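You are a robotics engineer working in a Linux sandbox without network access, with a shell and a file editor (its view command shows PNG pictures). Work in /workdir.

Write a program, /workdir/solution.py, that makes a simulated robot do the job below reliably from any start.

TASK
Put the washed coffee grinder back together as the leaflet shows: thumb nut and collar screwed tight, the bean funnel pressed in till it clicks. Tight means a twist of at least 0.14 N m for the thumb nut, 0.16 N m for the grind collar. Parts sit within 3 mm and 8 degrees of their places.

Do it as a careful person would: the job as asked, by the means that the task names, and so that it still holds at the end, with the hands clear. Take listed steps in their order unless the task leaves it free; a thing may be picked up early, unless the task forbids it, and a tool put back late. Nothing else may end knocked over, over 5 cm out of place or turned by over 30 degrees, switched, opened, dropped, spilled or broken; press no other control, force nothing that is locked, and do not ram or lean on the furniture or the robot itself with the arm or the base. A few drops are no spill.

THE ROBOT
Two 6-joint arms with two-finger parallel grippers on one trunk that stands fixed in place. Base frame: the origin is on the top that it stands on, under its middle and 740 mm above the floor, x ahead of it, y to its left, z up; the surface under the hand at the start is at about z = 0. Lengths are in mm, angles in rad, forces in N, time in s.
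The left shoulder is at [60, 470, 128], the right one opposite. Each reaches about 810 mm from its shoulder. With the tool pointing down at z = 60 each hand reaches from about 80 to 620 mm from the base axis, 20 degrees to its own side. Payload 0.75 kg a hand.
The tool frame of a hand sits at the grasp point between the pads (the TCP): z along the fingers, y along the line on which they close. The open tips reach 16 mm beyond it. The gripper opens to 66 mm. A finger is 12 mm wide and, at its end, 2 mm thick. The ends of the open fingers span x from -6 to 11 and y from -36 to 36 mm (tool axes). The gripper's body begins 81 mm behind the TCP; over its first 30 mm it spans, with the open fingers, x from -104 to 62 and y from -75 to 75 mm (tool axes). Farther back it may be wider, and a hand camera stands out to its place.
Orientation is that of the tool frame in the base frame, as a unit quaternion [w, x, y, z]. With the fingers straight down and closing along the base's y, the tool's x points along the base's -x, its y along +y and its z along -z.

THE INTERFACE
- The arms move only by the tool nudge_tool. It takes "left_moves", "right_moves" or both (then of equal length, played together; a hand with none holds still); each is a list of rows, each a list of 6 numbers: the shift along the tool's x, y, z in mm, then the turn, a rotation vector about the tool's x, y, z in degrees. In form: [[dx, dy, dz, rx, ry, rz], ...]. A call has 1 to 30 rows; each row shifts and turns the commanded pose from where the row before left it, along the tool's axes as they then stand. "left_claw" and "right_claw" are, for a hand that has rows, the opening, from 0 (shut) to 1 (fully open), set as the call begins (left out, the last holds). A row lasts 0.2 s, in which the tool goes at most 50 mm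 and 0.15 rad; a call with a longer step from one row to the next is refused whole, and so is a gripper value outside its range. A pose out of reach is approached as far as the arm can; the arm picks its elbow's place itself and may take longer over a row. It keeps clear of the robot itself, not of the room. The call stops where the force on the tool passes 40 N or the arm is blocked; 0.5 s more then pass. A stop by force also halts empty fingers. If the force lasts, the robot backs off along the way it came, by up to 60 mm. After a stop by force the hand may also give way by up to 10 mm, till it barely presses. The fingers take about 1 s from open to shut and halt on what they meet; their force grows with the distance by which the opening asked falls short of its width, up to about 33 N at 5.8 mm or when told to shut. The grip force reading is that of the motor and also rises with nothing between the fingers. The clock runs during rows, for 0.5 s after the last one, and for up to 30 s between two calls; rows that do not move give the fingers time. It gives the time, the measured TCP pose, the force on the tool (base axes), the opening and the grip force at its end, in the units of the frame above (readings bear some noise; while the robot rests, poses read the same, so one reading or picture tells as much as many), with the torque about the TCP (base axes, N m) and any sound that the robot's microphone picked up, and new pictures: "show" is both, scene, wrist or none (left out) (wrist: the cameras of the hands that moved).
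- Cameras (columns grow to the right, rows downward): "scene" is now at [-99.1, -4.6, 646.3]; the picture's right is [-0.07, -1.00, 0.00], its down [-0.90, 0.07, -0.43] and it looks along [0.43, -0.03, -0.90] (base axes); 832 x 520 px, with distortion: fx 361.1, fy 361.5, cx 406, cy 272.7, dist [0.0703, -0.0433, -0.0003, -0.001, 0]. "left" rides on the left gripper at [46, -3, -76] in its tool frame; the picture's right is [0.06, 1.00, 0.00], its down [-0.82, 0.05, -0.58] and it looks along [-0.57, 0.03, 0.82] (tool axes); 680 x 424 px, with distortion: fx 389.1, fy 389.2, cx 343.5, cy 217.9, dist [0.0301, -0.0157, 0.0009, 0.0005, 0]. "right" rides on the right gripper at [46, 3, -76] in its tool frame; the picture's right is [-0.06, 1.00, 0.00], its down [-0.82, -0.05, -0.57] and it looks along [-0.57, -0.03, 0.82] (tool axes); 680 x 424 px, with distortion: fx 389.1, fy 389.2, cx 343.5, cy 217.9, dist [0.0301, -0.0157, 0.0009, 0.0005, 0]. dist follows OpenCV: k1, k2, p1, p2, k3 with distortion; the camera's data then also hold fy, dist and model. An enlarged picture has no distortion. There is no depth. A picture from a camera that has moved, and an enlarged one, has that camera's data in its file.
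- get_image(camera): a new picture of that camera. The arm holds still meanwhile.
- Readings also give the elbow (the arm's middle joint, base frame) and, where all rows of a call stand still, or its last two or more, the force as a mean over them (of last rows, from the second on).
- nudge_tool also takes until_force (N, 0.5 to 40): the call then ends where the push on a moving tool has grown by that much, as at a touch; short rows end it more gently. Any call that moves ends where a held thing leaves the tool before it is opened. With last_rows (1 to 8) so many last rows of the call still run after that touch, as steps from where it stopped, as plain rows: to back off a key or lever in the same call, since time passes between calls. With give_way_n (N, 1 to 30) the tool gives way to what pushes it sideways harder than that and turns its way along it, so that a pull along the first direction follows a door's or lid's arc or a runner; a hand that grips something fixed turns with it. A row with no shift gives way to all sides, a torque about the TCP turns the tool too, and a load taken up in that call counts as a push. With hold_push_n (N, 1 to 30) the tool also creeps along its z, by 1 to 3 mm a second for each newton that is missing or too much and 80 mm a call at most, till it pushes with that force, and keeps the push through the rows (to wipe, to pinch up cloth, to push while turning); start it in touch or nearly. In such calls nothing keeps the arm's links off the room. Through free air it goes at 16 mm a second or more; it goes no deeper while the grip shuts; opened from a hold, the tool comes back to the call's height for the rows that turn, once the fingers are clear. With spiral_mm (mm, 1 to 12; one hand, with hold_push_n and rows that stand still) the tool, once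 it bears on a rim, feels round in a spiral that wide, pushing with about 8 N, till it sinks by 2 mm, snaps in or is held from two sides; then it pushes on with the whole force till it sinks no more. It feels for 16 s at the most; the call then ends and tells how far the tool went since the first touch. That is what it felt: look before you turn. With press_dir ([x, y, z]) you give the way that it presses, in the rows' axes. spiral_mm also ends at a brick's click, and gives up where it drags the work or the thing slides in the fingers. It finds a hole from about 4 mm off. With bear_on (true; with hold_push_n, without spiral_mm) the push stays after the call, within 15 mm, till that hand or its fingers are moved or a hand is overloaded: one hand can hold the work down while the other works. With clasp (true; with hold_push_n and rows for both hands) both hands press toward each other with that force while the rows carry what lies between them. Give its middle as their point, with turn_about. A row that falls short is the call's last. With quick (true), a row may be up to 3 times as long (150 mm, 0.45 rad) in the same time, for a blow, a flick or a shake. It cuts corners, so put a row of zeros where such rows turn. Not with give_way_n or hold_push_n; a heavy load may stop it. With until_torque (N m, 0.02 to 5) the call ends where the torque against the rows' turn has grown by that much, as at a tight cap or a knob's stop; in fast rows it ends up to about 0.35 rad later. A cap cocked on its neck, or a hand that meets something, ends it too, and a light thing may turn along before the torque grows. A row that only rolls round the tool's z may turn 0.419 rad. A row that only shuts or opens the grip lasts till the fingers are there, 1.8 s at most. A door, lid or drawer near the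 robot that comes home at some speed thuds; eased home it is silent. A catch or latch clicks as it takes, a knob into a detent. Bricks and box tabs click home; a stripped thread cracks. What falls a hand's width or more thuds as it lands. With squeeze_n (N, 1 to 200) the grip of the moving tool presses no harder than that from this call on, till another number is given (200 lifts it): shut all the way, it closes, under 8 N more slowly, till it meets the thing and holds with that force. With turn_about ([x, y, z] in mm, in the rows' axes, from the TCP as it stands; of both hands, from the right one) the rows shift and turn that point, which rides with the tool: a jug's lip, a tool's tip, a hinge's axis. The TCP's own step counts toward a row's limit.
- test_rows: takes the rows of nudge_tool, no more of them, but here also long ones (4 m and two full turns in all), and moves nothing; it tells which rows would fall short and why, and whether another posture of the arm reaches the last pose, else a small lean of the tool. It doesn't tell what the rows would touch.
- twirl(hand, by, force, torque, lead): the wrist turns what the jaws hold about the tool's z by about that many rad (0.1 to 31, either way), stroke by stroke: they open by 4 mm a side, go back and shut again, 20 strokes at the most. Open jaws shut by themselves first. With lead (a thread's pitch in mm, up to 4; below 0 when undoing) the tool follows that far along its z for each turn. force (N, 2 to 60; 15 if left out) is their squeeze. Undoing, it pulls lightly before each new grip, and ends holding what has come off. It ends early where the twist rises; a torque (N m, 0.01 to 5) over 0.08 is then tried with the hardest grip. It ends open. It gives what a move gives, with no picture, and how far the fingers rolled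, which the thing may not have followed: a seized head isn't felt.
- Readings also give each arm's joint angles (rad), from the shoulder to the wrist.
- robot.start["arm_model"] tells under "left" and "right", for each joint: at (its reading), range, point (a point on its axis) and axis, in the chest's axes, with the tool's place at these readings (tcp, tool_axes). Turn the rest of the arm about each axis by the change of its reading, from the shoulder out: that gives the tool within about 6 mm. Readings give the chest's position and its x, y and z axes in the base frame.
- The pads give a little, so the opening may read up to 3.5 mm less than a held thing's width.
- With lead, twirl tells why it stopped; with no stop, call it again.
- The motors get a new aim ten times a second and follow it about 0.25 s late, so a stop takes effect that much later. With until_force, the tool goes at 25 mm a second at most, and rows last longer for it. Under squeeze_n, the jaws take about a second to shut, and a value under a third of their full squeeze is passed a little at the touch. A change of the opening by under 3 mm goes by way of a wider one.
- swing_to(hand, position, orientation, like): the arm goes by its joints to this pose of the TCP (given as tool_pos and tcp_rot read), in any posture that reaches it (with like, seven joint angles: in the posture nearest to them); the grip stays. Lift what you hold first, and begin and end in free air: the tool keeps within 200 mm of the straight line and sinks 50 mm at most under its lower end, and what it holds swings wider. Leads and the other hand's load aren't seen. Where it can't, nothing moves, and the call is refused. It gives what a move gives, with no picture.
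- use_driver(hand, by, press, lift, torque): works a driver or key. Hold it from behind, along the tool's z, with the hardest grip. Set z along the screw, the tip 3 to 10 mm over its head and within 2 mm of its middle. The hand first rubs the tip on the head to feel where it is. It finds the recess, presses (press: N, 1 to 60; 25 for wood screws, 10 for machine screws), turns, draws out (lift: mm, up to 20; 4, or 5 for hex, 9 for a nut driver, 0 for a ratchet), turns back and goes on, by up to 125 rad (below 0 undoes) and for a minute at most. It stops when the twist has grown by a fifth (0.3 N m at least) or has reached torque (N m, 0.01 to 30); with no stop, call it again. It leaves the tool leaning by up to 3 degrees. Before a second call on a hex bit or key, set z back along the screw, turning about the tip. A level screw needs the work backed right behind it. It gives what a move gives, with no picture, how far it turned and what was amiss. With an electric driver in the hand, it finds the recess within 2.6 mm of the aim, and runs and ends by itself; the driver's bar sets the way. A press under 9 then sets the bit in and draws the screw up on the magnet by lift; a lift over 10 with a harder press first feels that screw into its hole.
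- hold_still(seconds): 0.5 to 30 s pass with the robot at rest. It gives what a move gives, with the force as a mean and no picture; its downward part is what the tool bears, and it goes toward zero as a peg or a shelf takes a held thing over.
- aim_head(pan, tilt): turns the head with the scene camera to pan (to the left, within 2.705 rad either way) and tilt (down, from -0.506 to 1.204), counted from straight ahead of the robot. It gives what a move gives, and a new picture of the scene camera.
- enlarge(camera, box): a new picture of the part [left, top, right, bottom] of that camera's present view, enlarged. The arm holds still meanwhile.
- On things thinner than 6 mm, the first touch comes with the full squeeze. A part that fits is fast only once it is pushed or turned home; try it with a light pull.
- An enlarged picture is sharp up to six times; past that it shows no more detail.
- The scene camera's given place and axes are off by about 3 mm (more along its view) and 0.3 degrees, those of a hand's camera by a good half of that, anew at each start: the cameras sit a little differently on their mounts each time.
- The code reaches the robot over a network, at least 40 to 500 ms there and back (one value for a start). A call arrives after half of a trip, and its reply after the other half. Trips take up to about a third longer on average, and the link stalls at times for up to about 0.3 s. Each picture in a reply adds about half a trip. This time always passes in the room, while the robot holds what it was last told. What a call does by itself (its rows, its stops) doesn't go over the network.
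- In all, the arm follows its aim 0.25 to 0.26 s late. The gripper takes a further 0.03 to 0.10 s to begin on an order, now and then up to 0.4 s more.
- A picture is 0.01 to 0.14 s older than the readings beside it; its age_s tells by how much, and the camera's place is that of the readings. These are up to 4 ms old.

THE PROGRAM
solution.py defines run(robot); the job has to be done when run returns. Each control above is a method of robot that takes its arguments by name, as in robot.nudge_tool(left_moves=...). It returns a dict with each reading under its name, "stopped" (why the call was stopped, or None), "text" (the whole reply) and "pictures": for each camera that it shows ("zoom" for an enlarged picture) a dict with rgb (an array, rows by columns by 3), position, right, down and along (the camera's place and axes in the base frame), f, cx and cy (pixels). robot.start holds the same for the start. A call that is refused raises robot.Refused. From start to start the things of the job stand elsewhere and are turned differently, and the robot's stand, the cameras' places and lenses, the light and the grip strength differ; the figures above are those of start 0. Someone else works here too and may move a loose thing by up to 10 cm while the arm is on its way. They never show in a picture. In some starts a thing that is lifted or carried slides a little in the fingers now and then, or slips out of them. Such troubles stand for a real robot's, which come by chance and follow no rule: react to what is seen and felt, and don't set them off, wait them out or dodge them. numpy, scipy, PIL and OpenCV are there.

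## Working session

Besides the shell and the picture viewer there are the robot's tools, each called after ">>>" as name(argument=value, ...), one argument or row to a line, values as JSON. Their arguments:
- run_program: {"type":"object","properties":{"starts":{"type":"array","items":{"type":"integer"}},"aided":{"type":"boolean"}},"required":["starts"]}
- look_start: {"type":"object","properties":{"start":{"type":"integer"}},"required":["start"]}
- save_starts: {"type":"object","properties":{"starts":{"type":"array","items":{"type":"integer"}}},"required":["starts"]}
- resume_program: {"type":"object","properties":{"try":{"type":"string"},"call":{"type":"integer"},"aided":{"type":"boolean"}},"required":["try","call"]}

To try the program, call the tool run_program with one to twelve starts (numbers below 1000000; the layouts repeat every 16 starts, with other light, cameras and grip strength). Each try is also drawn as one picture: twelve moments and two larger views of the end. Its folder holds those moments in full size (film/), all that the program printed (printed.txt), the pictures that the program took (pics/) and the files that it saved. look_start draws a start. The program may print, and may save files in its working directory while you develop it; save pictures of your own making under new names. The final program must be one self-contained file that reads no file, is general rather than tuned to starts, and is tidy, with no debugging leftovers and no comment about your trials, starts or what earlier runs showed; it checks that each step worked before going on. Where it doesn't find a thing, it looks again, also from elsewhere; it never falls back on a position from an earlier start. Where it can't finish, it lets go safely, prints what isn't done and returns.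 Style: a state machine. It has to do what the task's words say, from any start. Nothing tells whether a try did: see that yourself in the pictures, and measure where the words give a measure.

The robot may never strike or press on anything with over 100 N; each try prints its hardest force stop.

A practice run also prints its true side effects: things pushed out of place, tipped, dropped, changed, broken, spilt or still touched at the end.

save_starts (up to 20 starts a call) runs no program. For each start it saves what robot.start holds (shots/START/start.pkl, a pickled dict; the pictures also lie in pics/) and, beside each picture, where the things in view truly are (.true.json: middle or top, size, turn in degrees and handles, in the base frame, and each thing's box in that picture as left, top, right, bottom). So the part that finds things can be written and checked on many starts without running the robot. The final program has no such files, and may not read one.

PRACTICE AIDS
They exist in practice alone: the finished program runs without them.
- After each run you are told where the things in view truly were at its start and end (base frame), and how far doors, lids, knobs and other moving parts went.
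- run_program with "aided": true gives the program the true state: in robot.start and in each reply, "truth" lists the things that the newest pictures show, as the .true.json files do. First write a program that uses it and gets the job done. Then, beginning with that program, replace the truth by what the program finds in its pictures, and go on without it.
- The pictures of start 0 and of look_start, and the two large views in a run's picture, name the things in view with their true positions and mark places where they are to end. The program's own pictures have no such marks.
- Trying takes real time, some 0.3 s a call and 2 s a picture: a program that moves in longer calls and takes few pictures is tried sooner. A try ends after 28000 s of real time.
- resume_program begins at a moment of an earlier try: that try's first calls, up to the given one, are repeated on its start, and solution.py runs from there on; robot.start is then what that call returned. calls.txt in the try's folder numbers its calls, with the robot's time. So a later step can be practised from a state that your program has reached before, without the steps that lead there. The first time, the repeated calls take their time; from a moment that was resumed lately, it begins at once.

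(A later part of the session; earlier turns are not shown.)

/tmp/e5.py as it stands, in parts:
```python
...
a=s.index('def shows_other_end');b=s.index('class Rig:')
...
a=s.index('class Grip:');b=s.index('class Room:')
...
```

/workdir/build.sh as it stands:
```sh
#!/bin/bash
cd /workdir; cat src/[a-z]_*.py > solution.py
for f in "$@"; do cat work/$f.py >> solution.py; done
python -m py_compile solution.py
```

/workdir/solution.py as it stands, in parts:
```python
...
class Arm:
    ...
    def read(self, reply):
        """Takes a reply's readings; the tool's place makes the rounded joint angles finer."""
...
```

```bash
cd /workdir && cat src/h_plan.py src/i_find.py
```

```text
# ---------------------------------------------------------------- choosing grips and ways

FINGERTIP = np.array([(-1.3, 0, 15.5), (8.6, 0, 15.5)])
FINGER = np.array([[(-1.3, 0, 15.5), (8.6, 0, 15.5), (8.6, 2, 15.5), (-1.3, 2, 15.5)],
                   [(-15.3, 3.6, -25), (16.5, 4.3, -25), (16.7, 19.2, -25), (-15.3, 19.2, -25)],
                   [(-30, 5, -62), (30, 5, -62), (30, 29, -62), (-30, 29, -62)]])
PAD = (3.6, 0, 11)
POLE = Group(post(55, 0, 35), rod(np.zeros(3), np.array([-130.0, 0, 600]), 28))
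ARM_BASE = Group(post(105, 0, 25), box((-85, 85), (-85, 85), (0, 50)), post(75, 0, 150))


def grid_points(xs, ys, zs, pitch):
    axes = [np.linspace(a, b, int((b - a) / pitch) + 2) if b > a else [a] for a, b in (xs, ys, zs)]
    return np.stack(np.meshgrid(*axes), -1).reshape(-1, 3)


@functools.lru_cache(256)
def hand_points(gap, above=15.5):
    """Points all over a hand with its fingers `gap` apart, from `above` on its z upward."""
    finger = np.vstack([np.linspace(a, b, 5).reshape(-1, 3) for a, b in zip(FINGER, FINGER[1:])])
    finger = finger[finger[:, 2] <= above] + (0, gap / 2, 0)
    rail, *rest = [grid_points(*b, pitch) for b, pitch in zip(HAND_BOXES, (22, 26, 45, 30))]
    rail[:, 0] *= np.interp(np.abs(rail[:, 1]), (20, 75), (1, 0.65))
    return np.vstack([rail, *rest, finger, finger * (1, -1, 1)])


def part_points(part):
    rim = part.radius * np.c_[np.cos(TURNS[::2]), np.sin(TURNS[::2]), np.zeros(12)]
    return np.vstack([rim, rim + (0, 0, part.height), rim / 2])


def raised(at, by):
    return shift(0, 0, by) @ at


def upright(at):
    return shift(at[0, 3], at[1, 3], 0) @ rot_z(yaw_of(at))


def has_fallen(at):
    return tilt_of(at) > 35 * DEG


def is_upside_down(at):
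    return tilt_of(at) > 145 * DEG


def about(point, turn):
    """A rotation, given as a vector, about a point."""
    return shift(*point) @ from_twist(np.r_[0, 0, 0, turn]) @ shift(*np.negative(point))


def cheapest(options):
    return sorted((option for option in options if option[0] < np.inf), key=lambda option: option[0])


class Grip:
    """The tool's pose in a part's frame.

    It leans about the line on which the fingers close.  Where room is short it also stands
    askew to the part, which then squares itself up between the closing fingers.
    resting: the part's pose on the table if it is put down again.
    """

    def __init__(self, part, hold, turn=0.0, lean=0.0, skew=(0, 0)):
        self.hold, self.lean, self.skew = hold, lean, np.array([skew[0], 0, skew[1]])
        self.opening = min(FULL_GAP, hold.width + 2 * part.spare + 50 * norm(skew))
        self.rise = part.height - hold.tips + 10
        tool = downward(turn, lean)
        x, y, _ = apply(rot_z(turn), (*hold.spot, 0)) - apply(tool, PAD)
        self.square = shift(x, y, hold.tips - apply(tool, FINGERTIP)[:, 2].min()) @ tool
        self.pose = self.square @ about(PAD, self.skew)
        self.cost = 2.5 * lean ** 2 + 0.5 * (lean < 0) + 4 * norm(skew)
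        self.back, self.resting = np.array([0, 0, 1.0]), np.eye(4)

    def backed(self, by):
        return shift(*by * self.back) @ self.pose


class Righting(Grip):
    """A grip on a fallen part, which is approached along the fingers.

    A lying part is stood up, if need be on an edge from which it tips upright.  One that is
    upside down is laid on its side.  A grip that can do neither only moves it to where there is room.
    """

    def __init__(self, part, at, hold, turn, lean, skew):
        super().__init__(part, hold, turn, lean, skew)
        start, angle, self.turns_it = np.eye(4), lean - np.clip(lean, -44 * DEG, 44 * DEG), abs(lean) < 80 * DEG
        if is_upside_down(at):
            self.square, self.pose = part.flip @ self.square, part.flip @ self.pose
            start, self.turns_it = part.flip, abs(lean) > 30 * DEG
            angle = np.sign(lean) * min(PI / 2, PI - tilt_of(part.rests[1]))
        if not self.turns_it:
            start, angle, self.cost = at, 0.0, 8.0 + 4 * norm(skew)
        self.back, self.rise = -self.pose[:3, 2], max(self.rise, part.radius + 16)
        rest = about(np.zeros(3), angle * (start @ self.square)[:3, 1]) @ start
        x, y, _ = apply(rest, (0, 0, part.height / 2))
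        self.resting = shift(-x, -y, -apply(rest, part.points)[:, 2].min()) @ rest


def all_grips(part, at=np.eye(4)):
    """The grips for a part that rests at a pose."""
    if not has_fallen(at):
        return [Grip(part, hold, *way) for hold in part.holds
                for way in itertools.product(hold.turns, hold.leans, hold.skews)]
    holds, steep = ([part.underhold], []) if is_upside_down(at) else (part.holds, [*STEEP_LEANS, *-STEEP_LEANS])
    return [Righting(part, at, hold, *way) for hold in holds
            for way in itertools.product(hold.turns, [*hold.leans, *steep], hold.skews)]


class Room:
    """What an arm has to keep clear of while the other arm is parked."""

    def __init__(self, rig, arm, without=()):
        self.rig, self.arm = rig, arm
        self.solids = [(thing.hull, inv(rig.where(thing)), thing.radius) for thing in rig.carrier
                       if thing not in without and rig.carrier[thing] is not arm]
        self.solids += [(POLE, np.eye(4), 170)] + [(ARM_BASE, shift(*-a.shoulder[:2], 0), 120)
                                                   for a in rig.arms]
        self.wall = max([620] + [rig.where(t)[0, 3] + min(t.radius, 100) + 20 for t in rig.carrier])

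    def distances(self, points, most=60.0):
        found = np.minimum(most, self.wall - points[:, 0])
        for hull, back, radius in self.solids:
            local = apply(back, points)
            near = np.hypot(local[:, 0], local[:, 1]) < radius + most
            if near.any():
                found[near] = np.minimum(found[near], hull.distance(local[near]))
        return found

    def clearance(self, postures, points, low=1.0):
        """The least room, over some joint angles, for the forearm and points that ride on the tool.

        Room above the table counts `low` times.
        """
        links = [self.arm.links(q + self.rig.belief[self.arm.side]) for q in postures]
        hand = np.vstack([apply(tool, points) for _, tool in links])
        forearm = np.vstack([np.linspace(apply(tool, (0, 0, -HAND_LENGTH)), elbow, 10) for elbow, tool in links])
        return min(self.distances(hand).min(), self.distances(forearm, 90).min() - 32, low * hand[:, 2].min())

    def strain(self, q):
        """How awkward a posture is for the arm; infinite out of its range."""
        if not in_range(q) or levers(q) @ (UPPER_ARM, FOREARM, 0) < 140:
            return np.inf
        edge = np.minimum(q - JOINT_LOW, JOINT_HIGH - q).clip(None, 0.3) / 0.3
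        return 0.5 * q[3] ** 2 + 0.04 * q[5] ** 2 + ((1 - edge) ** 2).sum()

    def cost(self, tools, points, wanted=25):
        """How awkward and tight the worst of some tool poses is."""
        postures = [self.rig.joints_for(self.arm, tool) for tool in tools]
        if not all(map(in_range, postures)):
            return np.inf
        room = self.clearance(postures, points, low=wanted)
        tight = 3 * max(0, 1 - room / wanted) ** 2 + 0.5 * max(0, 10 - room) if room > 1.5 else np.inf
        return max(map(self.strain, postures)) + tight

    def way_to(self, goal, points):
        """Joint angles to pass on the way to `goal`, well clear of everything; None if none."""
        start = self.arm.joints

        def clear(a, b):
            count = int(np.abs(b - a) @ [500, 500, 400, 250, 250, 100] / 22) + 2
            return self.clearance(np.linspace(a, b, count), points)

        ends = [min(30, clear(q, q) - 2) for q in (start, goal)]
        if clear(start, goal) >= min(ends):
            return [goal]
        rng, best = np.random.default_rng(0), (-np.inf, None)
        for attempt in range(120):
            bold = 0.15 + attempt / 150
            vias = [start + share * (goal - start) + bold * rng.normal([0, -0.7, 0.1, 0, 0.2, 0],
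                                                                       [0.3, 0.5, 0.7, 0, 0.5, 0])
                    for share in sorted(rng.uniform([0, 0.5], [0.5, 1]))]
            if max(map(self.strain, vias)) == np.inf:
                continue
            room = np.inf
            for a, b, need in zip([start, *vias], [*vias, goal], (ends[0], 30, ends[1])):
                room = min(room, clear(a, b) - need)
                if room < best[0]:
                    break
            if room > best[0]:
                best = room, [*vias, goal]
            if room >= 0:
                break
        return best[1] if best[0] > -min(12, min(ends) / 2) else None

    def way_out(self, points):
        """Joint angles along the short straight move that gains the most room."""
        tool, ways = self.rig.tool(self.arm), []
        for direction in filter(any, itertools.product((-1, 0, 1), (-1, 0, 1), (0, 1))):
            way = self.rig.straight(self.arm, shift(*60 * unit(np.array(direction))) @ tool)
            if all(map(in_range, way)):
                ways.append((-3 * self.clearance(way, points) - self.clearance(way[-1:], points), way))
        return cheapest(ways)[0][1] if ways else []

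    def viewpoints(self, spots, distance, near=None):
        """Tool poses from which the hand's camera sees some spots, cheapest first: (cost, pose)."""
        arm, middle, options = self.arm, spots.mean(0), []
        lens, points = self.rig.lenses[arm], hand_points(FULL_GAP)
        lens.blockers = [Group(*[(hull, inv(back)) for hull, back, _ in self.solids])]
        for swing in np.arange(-4, 5) * 0.3:
            for lean in np.array([-24, -12, 0, 12, 24]) * DEG:
                for away in distance * np.array([1, 1.3, 1.7]):
                    tool = downward(arm.heading(middle) + swing, lean)
                    camera = tool @ self.rig.belief[arm.side, "camera"]
                    move = shift(*(middle - apply(camera, (0, -0.15 * away, away))))
                    cost = self.cost([move @ tool], points, wanted=45) + away / distance + lean ** 2
                    if cost < np.inf:
                        lens.pose = move @ camera
                        cost += 5 * (1 - lens.sees(spots).mean())
                        if near is not None:
                            cost += 0.5 * norm(to_twist(inv(near) @ tool)[3:])
                        options.append((cost, move @ tool))
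        return cheapest(options)


def take_cost(room, grip, at):
    return room.cost([at @ grip.pose, at @ grip.backed(grip.rise)], hand_points(grip.opening))


def seat_options(room, part, grip_pose, width, headroom=0.0):
    """Ways to hold a part over its seat, cheapest first: (cost, the part's turn)."""
    body, points = room.rig.where(BODY), hand_points(min(FULL_GAP, width + 8), above=-20)
    turns = np.arange(0, 2 * PI - 0.01, part.period) if part.period else TURNS
    return cheapest((room.cost([body @ part.seat_at(z, turn) @ grip_pose
                                for z in (part.release, part.approach + headroom)], points, wanted=15), turn)
                    for turn in turns)


def rest_options(room, grip, spot):
    """Ways to hold a part on a spot of the table, cheapest first: (cost, the part's pose)."""
    across = (grip.resting @ grip.square)[:3, 1]
    facing = room.arm.heading(spot[:3, 3]) - np.arctan2(-across[0], across[1])
    poses = [spot @ rot_z(facing + turn) @ grip.resting for turn in np.arange(-3, 4) * PI / 6]
    return cheapest((room.cost([at @ grip.square, raised(at @ grip.square, grip.rise)],
                               hand_points(grip.opening)), at) for at in poses)


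class Planner:
    """Chooses how one part gets to its seat: at once, or by way of a handier spot."""

    def __init__(self, rig, part):
        self.rig, self.part, self.grips = rig, part, all_grips(part)
        self.rooms = {arm: Room(rig, arm, [part]) for arm in rig.arms}
        self.seatings = {}

    def takes(self, at):
        """Ways to take the part where it stands at a pose, cheapest first: (cost, arm, grip)."""
        grips = all_grips(self.part, at) if has_fallen(at) else self.grips
        return cheapest((take_cost(room, grip, at) + grip.cost, arm, grip)
                        for arm, room in self.rooms.items() for grip in grips)

    def seat_cost(self, arm, grip):
        period = self.part.period
        key = arm, grip.hold, grip.lean, period and round(yaw_of(grip.square @ rot_x(PI)) % period, 2)
        if key not in self.seatings:
            seats = grip.hold.seats and grip.lean in grip.hold.leans
            options = seats and seat_options(self.rooms[arm], self.part, grip.square, grip.hold.width, 15)
            self.seatings[key] = options[0][0] if options else np.inf
        return self.seatings[key]

    def direct(self, at):
        return cheapest((cost + self.seat_cost(arm, grip), arm, grip, None) for cost, arm, grip in self.takes(at))

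    def free_spots(self):
        room, points = self.rooms[self.rig.arms[0]], part_points(self.part)
        spots = [shift(x, y, 0) for x in range(150, 480, 40) for y in range(-240, 241, 40)]
        return [spot for spot in spots if room.distances(apply(spot, points)).min() > 32]

    def onward(self, rest):
        """What it costs to go on from where the part is put down."""
        if has_fallen(rest):
            return min([np.inf] + [cost for cost, _, grip in self.takes(rest) if grip.turns_it])
        return min([np.inf] + [cost for cost, *_ in self.direct(upright(rest))])

    def relays(self, at):
        takes = {}
        for take in self.takes(at):
            takes.setdefault((take[1], take[2].hold, take[2].lean), take)
        lasts = cheapest((self.seat_cost(arm, grip) + grip.cost, arm, grip)
                         for arm in self.rig.arms for grip in self.grips)
        legs, keyed = [], self.part.period == 2 * PI or has_fallen(at)
        for _, placer, last in lasts[:1]:
            for spot in self.free_spots():
                for second, _ in rest_options(self.rooms[placer], last, spot)[:1]:
                    firsts = ([(cost + more, arm, grip, rest)
                               for more, rest in rest_options(self.rooms[arm], grip, spot)[:7 if keyed else 1]]
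                              for cost, arm, grip in takes.values())
                    legs += [(leg[0] + second, leg) for leg in next(filter(None, firsts), [])]
        return cheapest((self.onward(rest) + first / 2, arm, grip, rest)
                        for _, (first, arm, grip, rest) in cheapest(legs)[:30 if keyed else 6])

    def options(self, relay_cost):
        """All the ways, cheapest first: (cost, arm, grip, resting pose or None)."""
        at = self.rig.where(self.part)
        options = self.direct(at)
        if not options or options[0][0] > relay_cost:
            options += [(cost + relay_cost, *rest) for cost, *rest in self.relays(at)]
        return cheapest(options)


# ---------------------------------------------------------------- finding things

TABLE = grid_points((-20, 680), (-600, 600), (0, 60), 100)
GROUND = grid_points((0, 660), (-580, 580), (10, 10), 9.9)
CELL = 50.0


def standing(sideways, turn=0.0, at=np.eye(4)):
    """Covariance of the pose `at` of something that rests on a level surface."""
    return spread([sideways, sideways, 0.1], [0.05, 0.05, turn + 0.01], pose(at[:3, :3].T))


def has_heading(part, at):
    """Whether a part's outline changes as it is turned on the table."""
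    return part is CHUTE or has_fallen(at)


def likeliest(view, shape, guesses, cov, count, apart):
    """Fits of a standing shape from the best few starts near some guesses, best first."""
    starts = []
    for _, at in sorted((found for guess in guesses for found in proposals(view, shape, guess, cov)),
                        key=lambda found: -found[0]):
        if all(norm(to_twist(inv(at) @ other) * [1, 1, 1, 50, 50, 50]) > apart for other in starts):
            starts.append(at)
        if len(starts) == count:
            break
    fits = [refine(view, shape, refine(view, shape, at, cov).pose, cov) for at in starts]
    return sorted(fits, key=lambda fit: -fit.merit())


def outline(view, thing, at):
    """The convex outline of a thing in a picture."""
    edges = thing.shape.edges(apply(inv(at), view.pose[:3, 3]), 6.0)
    return cv2.convexHull(view.project(apply(at, edges[:, :3])).clip(-500, 3000).astype(np.int32))


def tint(view, part, at):
    """Shade, redness and yellowness of a part against the table around it."""
    hull = outline(view, part, at)
    left, top, width, height = cv2.boundingRect(hull)
    corner = np.maximum((left - width // 2, top - height // 2), 0)
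    patch = view.rgb[corner[1]:max(0, top + 3 * height // 2), corner[0]:max(0, left + 3 * width // 2)] + 4.0
    mask = np.zeros(patch.shape[:2], np.uint8)
    if mask.size:
        cv2.fillConvexPoly(mask, (hull - corner).astype(np.int32), 1)
    if mask.all() or not mask.any():
        return np.full(3, 9.0)
    ratio = np.log(patch[mask == 1] / np.percentile(patch[mask == 0], 75, axis=0))
    return np.r_[np.percentile(ratio.mean(1), 35), np.percentile(-np.diff(ratio), 70, axis=0)]


def likeness(view, part, fit):
    """How well a fit's edges and colour suit a part."""
    off = np.abs(tint(view, part, fit.pose) - part.tint) - (0.4, 0.15, 0.3)
    return fit.merit() - 0.5 * norm(off.clip(0))


def find_body(rig, view):
    """Looks for the grinder around the largest green patch."""
    rig.prepare(view, list(rig.carrier))
    colour = cv2.blur(view.rgb, (5, 5)) + 6.0
    colour = np.log(colour / np.median(colour, (0, 1)))
    green = (colour[..., 1] - colour[..., 0] > 0.35) & (colour[..., 1] - colour[..., 2] > -0.1)
    count, _, stats, middles = cv2.connectedComponentsWithStats(green.astype(np.uint8))
    if count < 2:
        return False
    column = view.on_level(middles[1:][[stats[1:, cv2.CC_STAT_AREA].argmax()]], 110)[0]
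    guesses = [shift(*column[:2], 0) @ rot_z(turn) @ shift(-30, 0, 0) for turn in TURNS]
    for fit in likeliest(view, BODY.shape, guesses, standing(15, 4), 5, 10)[:1]:
        if fit.holds(0.35):
            rig.note(BODY, upright(fit.pose), standing(8, 3))
            return rig.locate(view, BODY, 0.35)
    return False


def find_leaflet(rig, view):
    """Looks for the leaflet, which stands behind the parts and faces the robot."""
    rig.prepare(view, [LEAFLET])
    view.blockers = view.blockers[1:]
    guesses = [shift(*spot) @ rot_z(turn) for spot in grid_points((420, 740), (-480, 480), (0, 0), 80)
               for turn in np.arange(-2, 3) * 12 * DEG]
    for fit in likeliest(view, LEAFLET.shape, guesses, standing(16, 3), 8, 15)[:1]:
        if fit.holds(0.45):
            rig.note(LEAFLET, upright(fit.pose), standing(6, 2))
    return LEAFLET in rig.carrier


def find_on_seat(rig, view, part):
    """Looks whether a part has fallen into its place, or onto the guide above it."""
    rig.note(part, part.seat_at((part.seat[2, 3] + part.entry) / 2), spread([2, 2, 8], [4, 4, 0]), BODY)
    if not (rig.locate(view, part, 0.5) and rig.where(part)[2, 3] > part.seat[2, 3] - 4):
        rig.forget(part)


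def free_ground(rig):
    """Points just above the table where no known thing stands."""
    return GROUND[Room(rig, rig.arms[0]).distances(GROUND) > 8]


def unexplained(rig, view):
    """Free ground at which a view shows more than the bare table."""
    edges = view.slopes(3).max(0)
    for thing in rig.carrier:
        rig.prepare(view, [thing])
        for pixel in view.project(apply(rig.where(thing), visible_edges(view, thing.shape, rig.where(thing))[:, :3])):
            cv2.circle(edges, pixel.astype(int).tolist(), 14 if thing is LEAFLET else 9, 0, -1)
    rig.prepare(view)
    ground = free_ground(rig)
    ground = ground[view.sees(ground)]
    columns, rows = view.project(ground).astype(int).T
    return ground[cv2.blur(edges, (25, 25))[rows, columns] > 0.3]


def is_vacant(rig, view, part, at):
    """Whether a part could stand somewhere and be seen there, given the known things."""
    rig.prepare(view)
    points = apply(at, part_points(part) * (0.7, 0.7, 1))
    middle = tuple(view.project(points.mean(0)))
    behind = any(cv2.pointPolygonTest(outline(view, thing, rig.where(thing)), middle, False) > 0
                 for thing in rig.carrier if thing in PARTS and view.inside(view.project(rig.where(thing)[:3, 3])))
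    return not behind and view.sees(points).mean() > 0.4 and Room(rig, rig.arms[0]).distances(points).min() > 0


def candidates(rig, view, kinds):
    """Poses at which some (part, way of resting) might be on the unexplained ground: (merit, part, pose)."""
    cells, counts = np.unique(np.round(unexplained(rig, view)[:, :2] / CELL), axis=0, return_counts=True)
    view.blockers = []
    for part, rest in kinds:
        turns, cov = (TURNS, standing(11, 6, rest)) if has_heading(part, rest) else ([0], standing(11))
        guesses = [shift(*cell * CELL, 0) @ rot_z(turn) @ rest for cell in cells[counts > 1] for turn in turns]
        for fit in likeliest(view, part.shape, guesses, cov, 6, 12):
            yield likeness(view, part, fit), part, upright(fit.pose @ inv(rest)) @ rest


def find_parts(rig, view, parts, fallen=None):
    """Looks for parts anywhere in a view, and notes those that it shows clearly.

    They are taken to stand upright, all but the one that may have fallen.
    """
    plain = [(part, np.eye(4)) for part in parts if part not in (CHUTE, fallen)]
    others = [(part, rest) for part in parts if part in (CHUTE, fallen)
              for rest in part.rests[:None if part is fallen else 1]]
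    for kinds in filter(None, (plain, others)):
        for merit, part, at in sorted(candidates(rig, view, kinds), key=lambda found: -found[0]):
            least = 0.37 if part is FUNNEL and has_fallen(at) else 0.45
            if merit > least and part not in rig.carrier and is_vacant(rig, view, part, at):
                rig.note(part, at, standing(8, 4 if part.period or has_heading(part, at) else 0, at))
                if not rig.locate(view, part, min(least, part.clarity)):
                    rig.forget(part)


def places_to_search(rig, view):
    """Ground where a missing part may be, as (x, y, z, weight): unexplained in a view, or hidden."""
    odd = unexplained(rig, view)
    rig.prepare(view, [LEAFLET])
    ground = free_ground(rig)
    hidden = ground[~view.sees(ground)]
    places = np.vstack([np.c_[odd, np.full(len(odd), 3.0)], np.c_[hidden, np.ones(len(hidden))]])
    places[:, 3] *= np.exp(-norm(places[:, :3] - rig.where(BODY)[:3, 3], axis=1) / 200)
    return places
```

```bash
cd /workdir && ./build.sh && python - <<'E'
import ast,re,collections
src=open('solution.py').read();t=ast.parse(src)
words=collections.Counter(re.findall(r'[A-Za-z_]\w*',src))
names=set()
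for n in ast.walk(t):
    if isinstance(n,(ast.FunctionDef,ast.ClassDef)): names.add(n.name)
    if isinstance(n,ast.Name) and isinstance(n.ctx,ast.Store): names.add(n.id)
    if isinstance(n,ast.Attribute) and isinstance(n.ctx,ast.Store): names.add(n.attr)
print('once:',[n for n in names if words[n]<2])
# unused locals / args
for f in ast.walk(t):
    if isinstance(f,ast.FunctionDef):
        st={n.id for n in ast.walk(f) if isinstance(n,ast.Name) and isinstance(n.ctx,ast.Store)}|{a.arg for a in f.args.args}
        ld={n.id for n in ast.walk(f) if isinstance(n,ast.Name) and isinstance(n.ctx,ast.Load)}
        u=st-ld-{'_','self'}
        if u: print(f.name,u)
loads={n.attr for n in ast.walk(t) if isinstance(n,ast.Attribute) and isinstance(n.ctx,ast.Load)}
print('attrs never read',{n.attr for n in ast.walk(t) if isinstance(n,ast.Attribute) and isinstance(n.ctx,ast.Store)}-loads)
print('longest',max(map(len,src.splitlines())), len(src.splitlines()))
E
grep -n -i -E "trial|start [0-9]|run [0-9]|debug|todo:|earlier" solution.py; ./build.sh dev
```

```text
once: ['__getitem__']
edges {'eye'}
hides {'eye'}
edges {'step', 'eye'}
attrs never read set()
longest 118 2392
1772:        if self.todo:
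1848:        for part in self.todo:
```

>>> run_program(
  starts=[124,125,126,127,128,129,130,131,132,133,134,135],
  aided=true,
)

```text
start 124: the program ran to its end; ended at 1492 s after 684 calls; force stops 0; side effects: none; picture: runs/030_start124/film.png
truly, at the start (base frame, mm): dosing cup middle [107.0, -126.0, 31.0], turned -102.0 degrees; grounds chute middle [360.0, 102.0, 22.0], turned -14.0 degrees; sweeper wheel middle [142.0, 58.0, 5.0], turned 159.0 degrees; cone burr middle [348.0, 335.0, 11.0], turned -151.0 degrees; ring burr middle [434.0, 131.0, 12.0], turned -144.0 degrees; silicone seal middle [153.0, 303.0, 5.0], turned 48.0 degrees; finger guard middle [267.0, -363.0, 28.0], turned 51.0 degrees; funnel lid middle [461.0, -258.0, 16.0], turned 133.0 degrees; thumb nut middle [282.0, 184.0, 7.0], turned 72.0 degrees; grind collar middle [424.0, 304.0, 27.0], turned 82.0 degrees; bean funnel middle [236.0, -213.0, 40.0], turned 108.0 degrees; grinder body middle [325.0, -60.0, 99.0], turned -90.0 degrees; leaflet middle [599.0, 240.0, 133.0], turned -90.0 degrees
truly, at the end (base frame, mm): dosing cup middle [263.0, -60.0, 47.0], turned -9.0 degrees; grounds chute middle [282.0, -59.0, 121.0], turned -90.0 degrees; ring burr middle [360.0, -60.0, 180.0], turned 90.0 degrees; silicone seal middle [360.0, -59.0, 200.0], turned 20.0 degrees; finger guard middle [359.0, -60.0, 252.0], turned -39.0 degrees; funnel lid middle [359.0, -60.0, 293.0], turned 163.0 degrees; thumb nut middle [360.0, -60.0, 193.0], turned -172.0 degrees; grind collar middle [360.0, -60.0, 188.0], turned 22.0 degrees; bean funnel middle [360.0, -60.0, 245.0], turned 108.0 degrees
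Trouble: a part slipped out of the fingers
Trouble: the dosing cup does not stand where it was put
The dosing cup is in place.
The grounds chute is in place.
The sweeper wheel is in place.
Trouble: the cone burr is not where it was seen
Trouble: a part slipped out of the fingers
Trouble: a part slipped out of the fingers
The cone burr is in place.
The thumb nut withstands 0.28 N m.
The thumb nut is in place.
The ring burr is in place.
The grind collar withstands 0.38 N m.
The grind collar is in place.
The silicone seal is in place.
The bean funnel is in place.
The finger guard is in place.
The funnel lid is in place.
The grinder is put together.
time 1492.1 calls 684

start 125: the program ran to its end; ended at 1184 s after 600 calls; force stops 0; side effects: none; picture: runs/030_start125/film.png
truly, at the start (base frame, mm): dosing cup middle [277.0, -315.0, 31.0], turned -137.0 degrees; sweeper wheel middle [138.0, -47.0, 5.0], turned 153.0 degrees; cone burr middle [491.0, 79.0, 11.0], turned 92.0 degrees; ring burr middle [377.0, 69.0, 12.0], turned 137.0 degrees; silicone seal middle [305.0, 167.0, 5.0], turned -24.0 degrees; finger guard middle [320.0, -220.0, 28.0], turned -4.0 degrees; funnel lid middle [448.0, -526.0, 16.0], turned -152.0 degrees; thumb nut middle [503.0, 276.0, 7.0], turned -140.0 degrees; grind collar middle [262.0, 305.0, 27.0], turned 150.0 degrees; bean funnel middle [474.0, -293.0, 40.0], turned -20.0 degrees; grinder body middle [375.0, -60.0, 99.0], turned -90.0 degrees; leaflet middle [637.0, 300.0, 133.0], turned -90.0 degrees
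truly, at the end (base frame, mm): dosing cup middle [313.0, -59.0, 47.0], turned -167.0 degrees; grounds chute middle [332.0, -59.0, 121.0], turned -90.0 degrees; ring burr middle [410.0, -60.0, 180.0], turned -90.0 degrees; silicone seal middle [409.0, -60.0, 200.0], turned -36.0 degrees; finger guard middle [410.0, -60.0, 252.0], turned -125.0 degrees; funnel lid middle [411.0, -60.0, 293.0], turned 133.0 degrees; thumb nut middle [410.0, -60.0, 193.0], turned 127.0 degrees; grind collar middle [410.0, -60.0, 188.0], turned 102.0 degrees; bean funnel middle [410.0, -60.0, 245.0], turned 22.0 degrees
The dosing cup is in place.
The grounds chute is in place.
The sweeper wheel is in place.
The cone burr is in place.
The thumb nut withstands 0.37 N m.
The thumb nut is in place.
The ring burr is in place.
The grind collar withstands 0.39 N m.
The grind collar is in place.
The silicone seal is in place.
The bean funnel is in place.
The finger guard is in place.
The funnel lid is in place.
The grinder is put together.
time 1184.4 calls 600

start 126: the program ran to its end; ended at 1186 s after 561 calls; force stops 0; side effects: none; picture: runs/030_start126/film.png
truly, at the start (base frame, mm): dosing cup middle [170.0, -68.0, 31.0], turned 50.0 degrees; grounds chute middle [401.0, 447.0, 22.0], turned 90.0 degrees; sweeper wheel middle [442.0, 168.0, 5.0], turned -159.0 degrees; cone burr middle [207.0, 270.0, 11.0], turned -57.0 degrees; ring burr middle [291.0, 252.0, 12.0], turned 34.0 degrees; silicone seal middle [176.0, 346.0, 5.0], turned -139.0 degrees; finger guard middle [255.0, -227.0, 28.0], turned 151.0 degrees; funnel lid middle [483.0, -315.0, 16.0], turned 36.0 degrees; thumb nut middle [285.0, 184.0, 7.0], turned -116.0 degrees; grind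 collar middle [443.0, 261.0, 27.0], turned -169.0 degrees; bean funnel middle [535.0, -135.0, 40.0], turned 124.0 degrees; grinder body middle [375.0, 40.0, 99.0], turned -90.0 degrees; leaflet middle [637.0, 292.0, 133.0], turned -91.0 degrees
truly, at the end (base frame, mm): dosing cup middle [313.0, 39.0, 47.0], turned 110.0 degrees; grounds chute middle [332.0, 40.0, 121.0], turned -90.0 degrees; ring burr middle [410.0, 40.0, 180.0], turned -90.0 degrees; silicone seal middle [410.0, 39.0, 200.0], turned 116.0 degrees; finger guard middle [409.0, 39.0, 252.0], turned -149.0 degrees; funnel lid middle [410.0, 40.0, 293.0], turned 126.0 degrees; thumb nut middle [410.0, 40.0, 193.0], turned 158.0 degrees; grind collar middle [410.0, 40.0, 188.0], turned 161.0 degrees; bean funnel middle [410.0, 40.0, 245.0], turned -115.0 degrees
The dosing cup is in place.
The grounds chute is in place.
The sweeper wheel is in place.
The cone burr is in place.
The thumb nut withstands 0.32 N m.
The thumb nut is in place.
The ring burr is in place.
The grind collar withstands 0.43 N m.
The grind collar is in place.
The silicone seal is in place.
The bean funnel is in place.
The finger guard is in place.
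The funnel lid is in place.
The grinder is put together.
time 1185.7 calls 561

start 127: the program ran to its end; ended at 1059 s after 525 calls; force stops 0; side effects: none; picture: runs/030_start127/film.png
truly, at the start (base frame, mm): dosing cup middle [153.0, -165.0, 31.0], turned -44.0 degrees; grounds chute middle [94.0, 197.0, 22.0], turned -108.0 degrees; sweeper wheel middle [278.0, 327.0, 5.0], turned 105.0 degrees; cone burr middle [258.0, 250.0, 11.0], turned 39.0 degrees; ring burr middle [313.0, 122.0, 12.0], turned -108.0 degrees; silicone seal middle [214.0, 118.0, 5.0], turned -73.0 degrees; finger guard middle [250.0, -319.0, 28.0], turned 170.0 degrees; funnel lid middle [431.0, -395.0, 16.0], turned 49.0 degrees; thumb nut middle [87.0, -62.0, 7.0], turned 105.0 degrees; grind collar middle [464.0, -57.0, 27.0], turned -84.0 degrees; bean funnel middle [440.0, -203.0, 40.0], turned 152.0 degrees; grinder body middle [275.0, -10.0, 99.0], turned -90.0 degrees; leaflet middle [522.0, 357.0, 133.0], turned -88.0 degrees
truly, at the end (base frame, mm): dosing cup middle [212.0, -9.0, 47.0], turned -103.0 degrees; grounds chute middle [232.0, -10.0, 121.0], turned -90.0 degrees; sweeper wheel middle [310.0, -10.0, 160.0], turned 91.0 degrees; cone burr middle [310.0, -10.0, 175.0], turned -1.0 degrees; ring burr middle [310.0, -10.0, 180.0], turned -89.0 degrees; silicone seal middle [310.0, -11.0, 200.0], turned -72.0 degrees; finger guard middle [310.0, -9.0, 252.0], turned -39.0 degrees; funnel lid middle [310.0, -10.0, 293.0], turned -131.0 degrees; thumb nut middle [310.0, -10.0, 193.0], turned 61.0 degrees; grind collar middle [310.0, -10.0, 188.0], turned -144.0 degrees; bean funnel middle [310.0, -10.0, 245.0], turned 169.0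 degrees; leaflet middle [522.0, 357.0, 133.0], turned -88.0 degrees
The dosing cup is in place.
The grounds chute is in place.
The sweeper wheel is in place.
The cone burr is in place.
The thumb nut withstands 0.38 N m.
Trouble: the fingers were stopped
The thumb nut is in place.
The ring burr is in place.
The grind collar withstands 0.37 N m.
Trouble: the fingers were stopped
The grind collar is in place.
The silicone seal is in place.
The bean funnel is in place.
The finger guard is in place.
The funnel lid is in place.
The grinder is put together.
time 1058.9 calls 525

start 128: the program ran to its end; ended at 1179 s after 553 calls; force stops 0; side effects: none; picture: runs/030_start128/film.png
truly, at the start (base frame, mm): dosing cup middle [71.0, 110.0, 31.0], turned 31.0 degrees; grounds chute middle [210.0, 274.0, 22.0], turned 54.0 degrees; sweeper wheel middle [120.0, -42.0, 5.0], turned -66.0 degrees; cone burr middle [430.0, 129.0, 11.0], turned -90.0 degrees; ring burr middle [529.0, -30.0, 12.0], turned -173.0 degrees; silicone seal middle [293.0, 287.0, 5.0], turned 9.0 degrees; finger guard middle [167.0, -240.0, 28.0], turned 32.0 degrees; funnel lid middle [367.0, -463.0, 16.0], turned -5.0 degrees; thumb nut middle [106.0, 323.0, 7.0], turned 71.0 degrees; grind collar middle [424.0, 274.0, 27.0], turned 142.0 degrees; bean funnel middle [398.0, -214.0, 40.0], turned 129.0 degrees; grinder body middle [325.0, -10.0, 99.0], turned -90.0 degrees; leaflet middle [588.0, 276.0, 133.0], turned -92.0 degrees
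truly, at the end (base frame, mm): dosing cup middle [262.0, -10.0, 47.0], turned 107.0 degrees; grounds chute middle [282.0, -10.0, 121.0], turned -90.0 degrees; ring burr middle [360.0, -9.0, 180.0], turned 88.0 degrees; silicone seal middle [359.0, -10.0, 200.0], turned -46.0 degrees; finger guard middle [359.0, -10.0, 252.0], turned 152.0 degrees; funnel lid middle [361.0, -11.0, 293.0], turned -166.0 degrees; thumb nut middle [360.0, -10.0, 193.0], turned -20.0 degrees; grind collar middle [360.0, -10.0, 188.0], turned 83.0 degrees; bean funnel middle [360.0, -10.0, 245.0], turned 172.0 degrees
The dosing cup is in place.
Trouble: the grounds chute is not where it was seen
The grounds chute is in place.
The sweeper wheel is in place.
The cone burr is in place.
The thumb nut withstands 0.41 N m.
The thumb nut is in place.
The ring burr is in place.
The grind collar withstands 0.36 N m.
The grind collar is in place.
The silicone seal is in place.
The bean funnel is in place.
The finger guard is in place.
The funnel lid is in place.
The grinder is put together.
time 1178.7 calls 553

start 129: the program ran to its end; ended at 1067 s after 532 calls; force stops 0; side effects: none; picture: runs/030_start129/film.png
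truly, at the start (base frame, mm): dosing cup middle [197.0, -231.0, 31.0], turned -138.0 degrees; grounds chute middle [526.0, 22.0, 22.0], turned -54.0 degrees; sweeper wheel middle [252.0, 242.0, 5.0], turned 5.0 degrees; cone burr middle [197.0, -142.0, 11.0], turned 29.0 degrees; ring burr middle [242.0, 426.0, 12.0], turned 109.0 degrees; silicone seal middle [256.0, 344.0, 5.0], turned -96.0 degrees; finger guard middle [508.0, -133.0, 28.0], turned 86.0 degrees; funnel lid middle [490.0, -345.0, 16.0], turned 101.0 degrees; thumb nut middle [338.0, 321.0, 7.0], turned 106.0 degrees; grind collar middle [412.0, 170.0, 27.0], turned -9.0 degrees; bean funnel middle [343.0, -158.0, 40.0], turned 115.0 degrees; grinder body middle [325.0, 40.0, 99.0], turned -90.0 degrees; leaflet middle [588.0, 320.0, 133.0], turned -89.0 degrees
truly, at the end (base frame, mm): dosing cup middle [262.0, 40.0, 47.0], turned 177.0 degrees; grounds chute middle [282.0, 39.0, 121.0], turned -90.0 degrees; ring burr middle [361.0, 40.0, 180.0], turned 90.0 degrees; silicone seal middle [360.0, 39.0, 200.0], turned -125.0 degrees; finger guard middle [360.0, 39.0, 252.0], turned 146.0 degrees; funnel lid middle [360.0, 40.0, 293.0], turned -95.0 degrees; thumb nut middle [360.0, 40.0, 193.0], turned 67.0 degrees; grind collar middle [360.0, 40.0, 188.0], turned -24.0 degrees; bean funnel middle [360.0, 40.0, 245.0], turned 145.0 degrees; leaflet middle [588.0, 320.0, 133.0], turned -89.0 degrees
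The dosing cup is in place.
The grounds chute is in place.
The sweeper wheel is in place.
The cone burr is in place.
The thumb nut withstands 0.36 N m.
The thumb nut is in place.
The ring burr is in place.
The grind collar withstands 0.47 N m.
The grind collar is in place.
The silicone seal is in place.
The bean funnel is in place.
The finger guard is in place.
The funnel lid is in place.
The grinder is put together.
time 1066.7 calls 532

start 130: the program ran to its end; ended at 989 s after 526 calls; force stops 0; side effects: none; picture: runs/030_start130/film.png
truly, at the start (base frame, mm): dosing cup middle [124.0, -65.0, 31.0], turned -116.0 degrees; grounds chute middle [207.0, 467.0, 22.0], turned -85.0 degrees; sweeper wheel middle [51.0, 272.0, 5.0], turned 123.0 degrees; cone burr middle [425.0, 254.0, 11.0], turned -65.0 degrees; ring burr middle [316.0, 248.0, 12.0], turned -150.0 degrees; silicone seal middle [411.0, 386.0, 5.0], turned 34.0 degrees; finger guard middle [241.0, -254.0, 28.0], turned 114.0 degrees; funnel lid middle [470.0, -316.0, 16.0], turned 82.0 degrees; thumb nut middle [148.0, 205.0, 7.0], turned -111.0 degrees; grind collar middle [151.0, 79.0, 27.0], turned 165.0 degrees; bean funnel middle [378.0, -82.0, 40.0], turned 160.0 degrees; grinder body middle [325.0, 90.0, 99.0], turned -90.0 degrees; leaflet middle [573.0, 402.0, 133.0], turned -86.0 degrees
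truly, at the end (base frame, mm): dosing cup middle [263.0, 89.0, 47.0], turned -40.0 degrees; grounds chute middle [282.0, 90.0, 121.0], turned -90.0 degrees; ring burr middle [361.0, 89.0, 180.0], turned -91.0 degrees; silicone seal middle [360.0, 90.0, 200.0], turned -10.0 degrees; finger guard middle [361.0, 90.0, 252.0], turned 175.0 degrees; funnel lid middle [360.0, 89.0, 293.0], turned 170.0 degrees; thumb nut middle [360.0, 90.0, 193.0], turned -79.0 degrees; grind collar middle [360.0, 90.0, 188.0], turned 165.0 degrees; bean funnel middle [360.0, 90.0, 245.0], turned -119.0 degrees; leaflet middle [573.0, 402.0, 133.0], turned -86.0 degrees
The dosing cup is in place.
The grounds chute is in place.
The sweeper wheel is in place.
The cone burr is in place.
The thumb nut withstands 0.30 N m.
The thumb nut is in place.
The ring burr is in place.
The grind collar withstands 0.32 N m.
The grind collar is in place.
The silicone seal is in place.
Trouble: a part slipped out of the fingers
The bean funnel is in place.
The finger guard is in place.
The funnel lid is in place.
The grinder is put together.
time 988.9 calls 526

start 131: the program ran to its end; ended at 1034 s after 525 calls; force stops 0; side effects: none; picture: runs/030_start131/film.png
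truly, at the start (base frame, mm): dosing cup middle [339.0, -276.0, 31.0], turned 90.0 degrees; grounds chute middle [297.0, 204.0, 22.0], turned 171.0 degrees; sweeper wheel middle [64.0, 300.0, 5.0], turned -24.0 degrees; cone burr middle [115.0, 201.0, 11.0], turned -6.0 degrees; ring burr middle [403.0, 85.0, 12.0], turned -4.0 degrees; silicone seal middle [218.0, 411.0, 5.0], turned 65.0 degrees; finger guard middle [203.0, -315.0, 28.0], turned -168.0 degrees; funnel lid middle [196.0, -144.0, 16.0], turned -124.0 degrees; thumb nut middle [248.0, 330.0, 7.0], turned -108.0 degrees; grind collar middle [323.0, 301.0, 27.0], turned 125.0 degrees; bean funnel middle [424.0, -127.0, 40.0], turned -120.0 degrees; grinder body middle [225.0, 40.0, 99.0], turned -90.0 degrees; leaflet middle [499.0, 340.0, 133.0], turned -90.0 degrees
truly, at the end (base frame, mm): dosing cup middle [163.0, 40.0, 47.0], turned 75.0 degrees; grounds chute middle [182.0, 39.0, 121.0], turned -90.0 degrees; ring burr middle [260.0, 40.0, 180.0], turned 90.0 degrees; silicone seal middle [259.0, 40.0, 200.0], turned 32.0 degrees; finger guard middle [260.0, 38.0, 252.0], turned -167.0 degrees; funnel lid middle [260.0, 40.0, 293.0], turned -154.0 degrees; thumb nut middle [260.0, 40.0, 193.0], turned -143.0 degrees; grind collar middle [260.0, 40.0, 188.0], turned 95.0 degrees; bean funnel middle [260.0, 40.0, 245.0], turned -77.0 degrees; leaflet middle [499.0, 340.0, 133.0], turned -90.0 degrees
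The dosing cup is in place.
The grounds chute is in place.
The sweeper wheel is in place.
The cone burr is in place.
The thumb nut withstands 0.34 N m.
The thumb nut is in place.
The ring burr is in place.
The grind collar withstands 0.29 N m.
The grind collar is in place.
Trouble: the silicone seal is not where it was seen
The silicone seal is in place.
The bean funnel is in place.
The finger guard is in place.
The funnel lid is in place.
The grinder is put together.
time 1033.6 calls 525

start 132: the program ran to its end; ended at 1131 s after 520 calls; force stops 0; side effects: none; picture: runs/030_start132/film.png
truly, at the start (base frame, mm): dosing cup middle [454.0, -151.0, 31.0], turned 12.0 degrees; grounds chute middle [459.0, 175.0, 22.0], turned 152.0 degrees; sweeper wheel middle [495.0, 292.0, 5.0], turned -60.0 degrees; cone burr middle [175.0, 322.0, 11.0], turned -142.0 degrees; ring burr middle [213.0, 128.0, 12.0], turned 21.0 degrees; silicone seal middle [275.0, 384.0, 5.0], turned -28.0 degrees; finger guard middle [248.0, -295.0, 28.0], turned -84.0 degrees; funnel lid middle [366.0, -338.0, 16.0], turned -2.0 degrees; thumb nut middle [144.0, 219.0, 7.0], turned 26.0 degrees; grind collar middle [346.0, 279.0, 27.0], turned 100.0 degrees; bean funnel middle [327.0, -127.0, 40.0], turned -26.0 degrees; grinder body middle [375.0, 40.0, 99.0], turned -90.0 degrees; leaflet middle [649.0, 340.0, 133.0], turned -90.0 degrees
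truly, at the end (base frame, mm): dosing cup middle [313.0, 41.0, 47.0], turned 28.0 degrees; grounds chute middle [332.0, 39.0, 121.0], turned -90.0 degrees; ring burr middle [410.0, 40.0, 180.0], turned -90.0 degrees; silicone seal middle [410.0, 39.0, 200.0], turned -179.0 degrees; finger guard middle [410.0, 39.0, 252.0], turned -54.0 degrees; funnel lid middle [410.0, 39.0, 293.0], turned 58.0 degrees; thumb nut middle [410.0, 40.0, 193.0], turned 6.0 degrees; grind collar middle [410.0, 40.0, 188.0], turned 115.0 degrees; bean funnel middle [410.0, 40.0, 245.0], turned -10.0 degrees
The dosing cup is in place.
The grounds chute is in place.
The sweeper wheel is in place.
The cone burr is in place.
The thumb nut withstands 0.29 N m.
The thumb nut is in place.
The ring burr is in place.
The grind collar withstands 0.42 N m.
The grind collar is in place.
The silicone seal is in place.
The bean funnel is in place.
The finger guard is in place.
The funnel lid is in place.
The grinder is put together.
time 1131.1 calls 520

start 133: the program ran to its end; ended at 1110 s after 516 calls; force stops 0; side effects: none; picture: runs/030_start133/film.png
truly, at the start (base frame, mm): dosing cup middle [237.0, -198.0, 31.0], turned 173.0 degrees; grounds chute middle [62.0, 93.0, 22.0], turned -110.0 degrees; sweeper wheel middle [386.0, 349.0, 5.0], turned 84.0 degrees; cone burr middle [231.0, 163.0, 11.0], turned -90.0 degrees; ring burr middle [273.0, 360.0, 12.0], turned -95.0 degrees; silicone seal middle [264.0, 436.0, 5.0], turned -64.0 degrees; finger guard middle [167.0, -294.0, 28.0], turned -40.0 degrees; funnel lid middle [413.0, -288.0, 16.0], turned 124.0 degrees; thumb nut middle [136.0, 358.0, 7.0], turned 17.0 degrees; grind collar middle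 [289.0, 241.0, 27.0], turned 92.0 degrees; bean funnel middle [358.0, -116.0, 40.0], turned -89.0 degrees; leaflet middle [533.0, 333.0, 133.0], turned -89.0 degrees; grinder body middle [275.0, 40.0, 99.0], turned -90.0 degrees
truly, at the end (base frame, mm): dosing cup middle [211.0, 40.0, 47.0], turned 128.0 degrees; grounds chute middle [232.0, 41.0, 121.0], turned -90.0 degrees; ring burr middle [311.0, 39.0, 180.0], turned -89.0 degrees; silicone seal middle [310.0, 40.0, 200.0], turned -107.0 degrees; finger guard middle [310.0, 41.0, 252.0], turned -10.0 degrees; funnel lid middle [311.0, 40.0, 293.0], turned 20.0 degrees; thumb nut middle [310.0, 40.0, 193.0], turned -89.0 degrees; grind collar middle [310.0, 40.0, 188.0], turned 77.0 degrees; bean funnel middle [310.0, 40.0, 245.0], turned -99.0 degrees; leaflet middle [533.0, 333.0, 133.0], turned -89.0 degrees
The dosing cup is in place.
The grounds chute is in place.
The sweeper wheel is in place.
The cone burr is in place.
The thumb nut withstands 0.24 N m.
The thumb nut is in place.
The ring burr is in place.
The grind collar withstands 0.31 N m.
The grind collar is in place.
The silicone seal is in place.
The bean funnel is in place.
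The finger guard is in place.
The funnel lid is in place.
The grinder is put together.
time 1110.0 calls 516

start 134: the program ran to its end; ended at 1400 s after 602 calls; force stops 0; side effects: none; picture: runs/030_start134/film.png
truly, at the start (base frame, mm): dosing cup middle [209.0, -197.0, 31.0], turned -97.0 degrees; grounds chute middle [321.0, 89.0, 22.0], turned -80.0 degrees; sweeper wheel middle [213.0, -13.0, 5.0], turned 51.0 degrees; cone burr middle [474.0, 263.0, 11.0], turned -35.0 degrees; ring burr middle [454.0, 333.0, 12.0], turned 103.0 degrees; silicone seal middle [328.0, 206.0, 5.0], turned 16.0 degrees; finger guard middle [570.0, -214.0, 28.0], turned -172.0 degrees; funnel lid middle [447.0, -482.0, 16.0], turned 9.0 degrees; thumb nut middle [175.0, 252.0, 7.0], turned 102.0 degrees; grind collar middle [425.0, 74.0, 27.0], turned -33.0 degrees; bean funnel middle [338.0, -289.0, 40.0], turned -75.0 degrees; grinder body middle [375.0, -60.0, 99.0], turned -90.0 degrees
truly, at the end (base frame, mm): dosing cup middle [313.0, -59.0, 47.0], turned -142.0 degrees; grounds chute middle [332.0, -61.0, 121.0], turned -90.0 degrees; ring burr middle [410.0, -60.0, 180.0], turned 90.0 degrees; silicone seal middle [411.0, -60.0, 200.0], turned -29.0 degrees; finger guard middle [410.0, -59.0, 252.0], turned -157.0 degrees; funnel lid middle [409.0, -60.0, 293.0], turned -81.0 degrees; thumb nut middle [410.0, -60.0, 193.0], turned 40.0 degrees; grind collar middle [410.0, -60.0, 188.0], turned 157.0 degrees; bean funnel middle [410.0, -60.0, 245.0], turned -60.0 degrees
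The dosing cup is in place.
The grounds chute is in place.
The sweeper wheel is in place.
The cone burr is in place.
The thumb nut withstands 0.33 N m.
The thumb nut is in place.
The ring burr is in place.
The grind collar withstands 0.37 N m.
The grind collar is in place.
The silicone seal is in place.
The bean funnel is in place.
The finger guard is in place.
The funnel lid is in place.
The grinder is put together.
time 1399.5 calls 602

start 135: the program ran to its end; ended at 1856 s after 761 calls; force stops 0; side effects: none; picture: runs/030_start135/film.png
truly, at the start (base frame, mm): dosing cup middle [345.0, -241.0, 31.0], turned 33.0 degrees; grounds chute middle [473.0, 176.0, 22.0], turned 104.0 degrees; sweeper wheel middle [493.0, 303.0, 5.0], turned 122.0 degrees; cone burr middle [365.0, 178.0, 11.0], turned -77.0 degrees; ring burr middle [347.0, 86.0, 12.0], turned 33.0 degrees; silicone seal middle [269.0, 332.0, 5.0], turned 71.0 degrees; finger guard middle [200.0, -274.0, 28.0], turned -1.0 degrees; funnel lid middle [330.0, -505.0, 16.0], turned -86.0 degrees; thumb nut middle [395.0, 237.0, 7.0], turned -178.0 degrees; grind collar middle [134.0, 64.0, 27.0], turned 64.0 degrees; bean funnel middle [486.0, -269.0, 40.0], turned -2.0 degrees; grinder body middle [375.0, -60.0, 99.0], turned -90.0 degrees
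truly, at the end (base frame, mm): dosing cup middle [313.0, -61.0, 47.0], turned 17.0 degrees; grounds chute middle [332.0, -60.0, 121.0], turned -90.0 degrees; ring burr middle [410.0, -60.0, 180.0], turned 91.0 degrees; silicone seal middle [411.0, -60.0, 200.0], turned 9.0 degrees; finger guard middle [411.0, -59.0, 252.0], turned 119.0 degrees; funnel lid middle [409.0, -59.0, 293.0], turned 91.0 degrees; thumb nut middle [410.0, -60.0, 193.0], turned 52.0 degrees; grind collar middle [410.0, -60.0, 188.0], turned -172.0 degrees; bean funnel middle [410.0, -60.0, 245.0], turned 20.0 degrees
The dosing cup is in place.
The grounds chute is in place.
The sweeper wheel is in place.
The cone burr is in place.
Trouble: the thumb nut is not where it was seen
The thumb nut withstands 0.36 N m.
The thumb nut is in place.
The ring burr is in place.
Trouble: a part slipped out of the fingers
Trouble: the arm was stopped
Trouble: a part slipped out of the fingers
The grind collar withstands 0.42 N m.
The grind collar is in place.
The silicone seal is in place.
The bean funnel is in place.
The finger guard is in place.
The funnel lid is in place.
The grinder is put together.
time 1856.2 calls 761
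```

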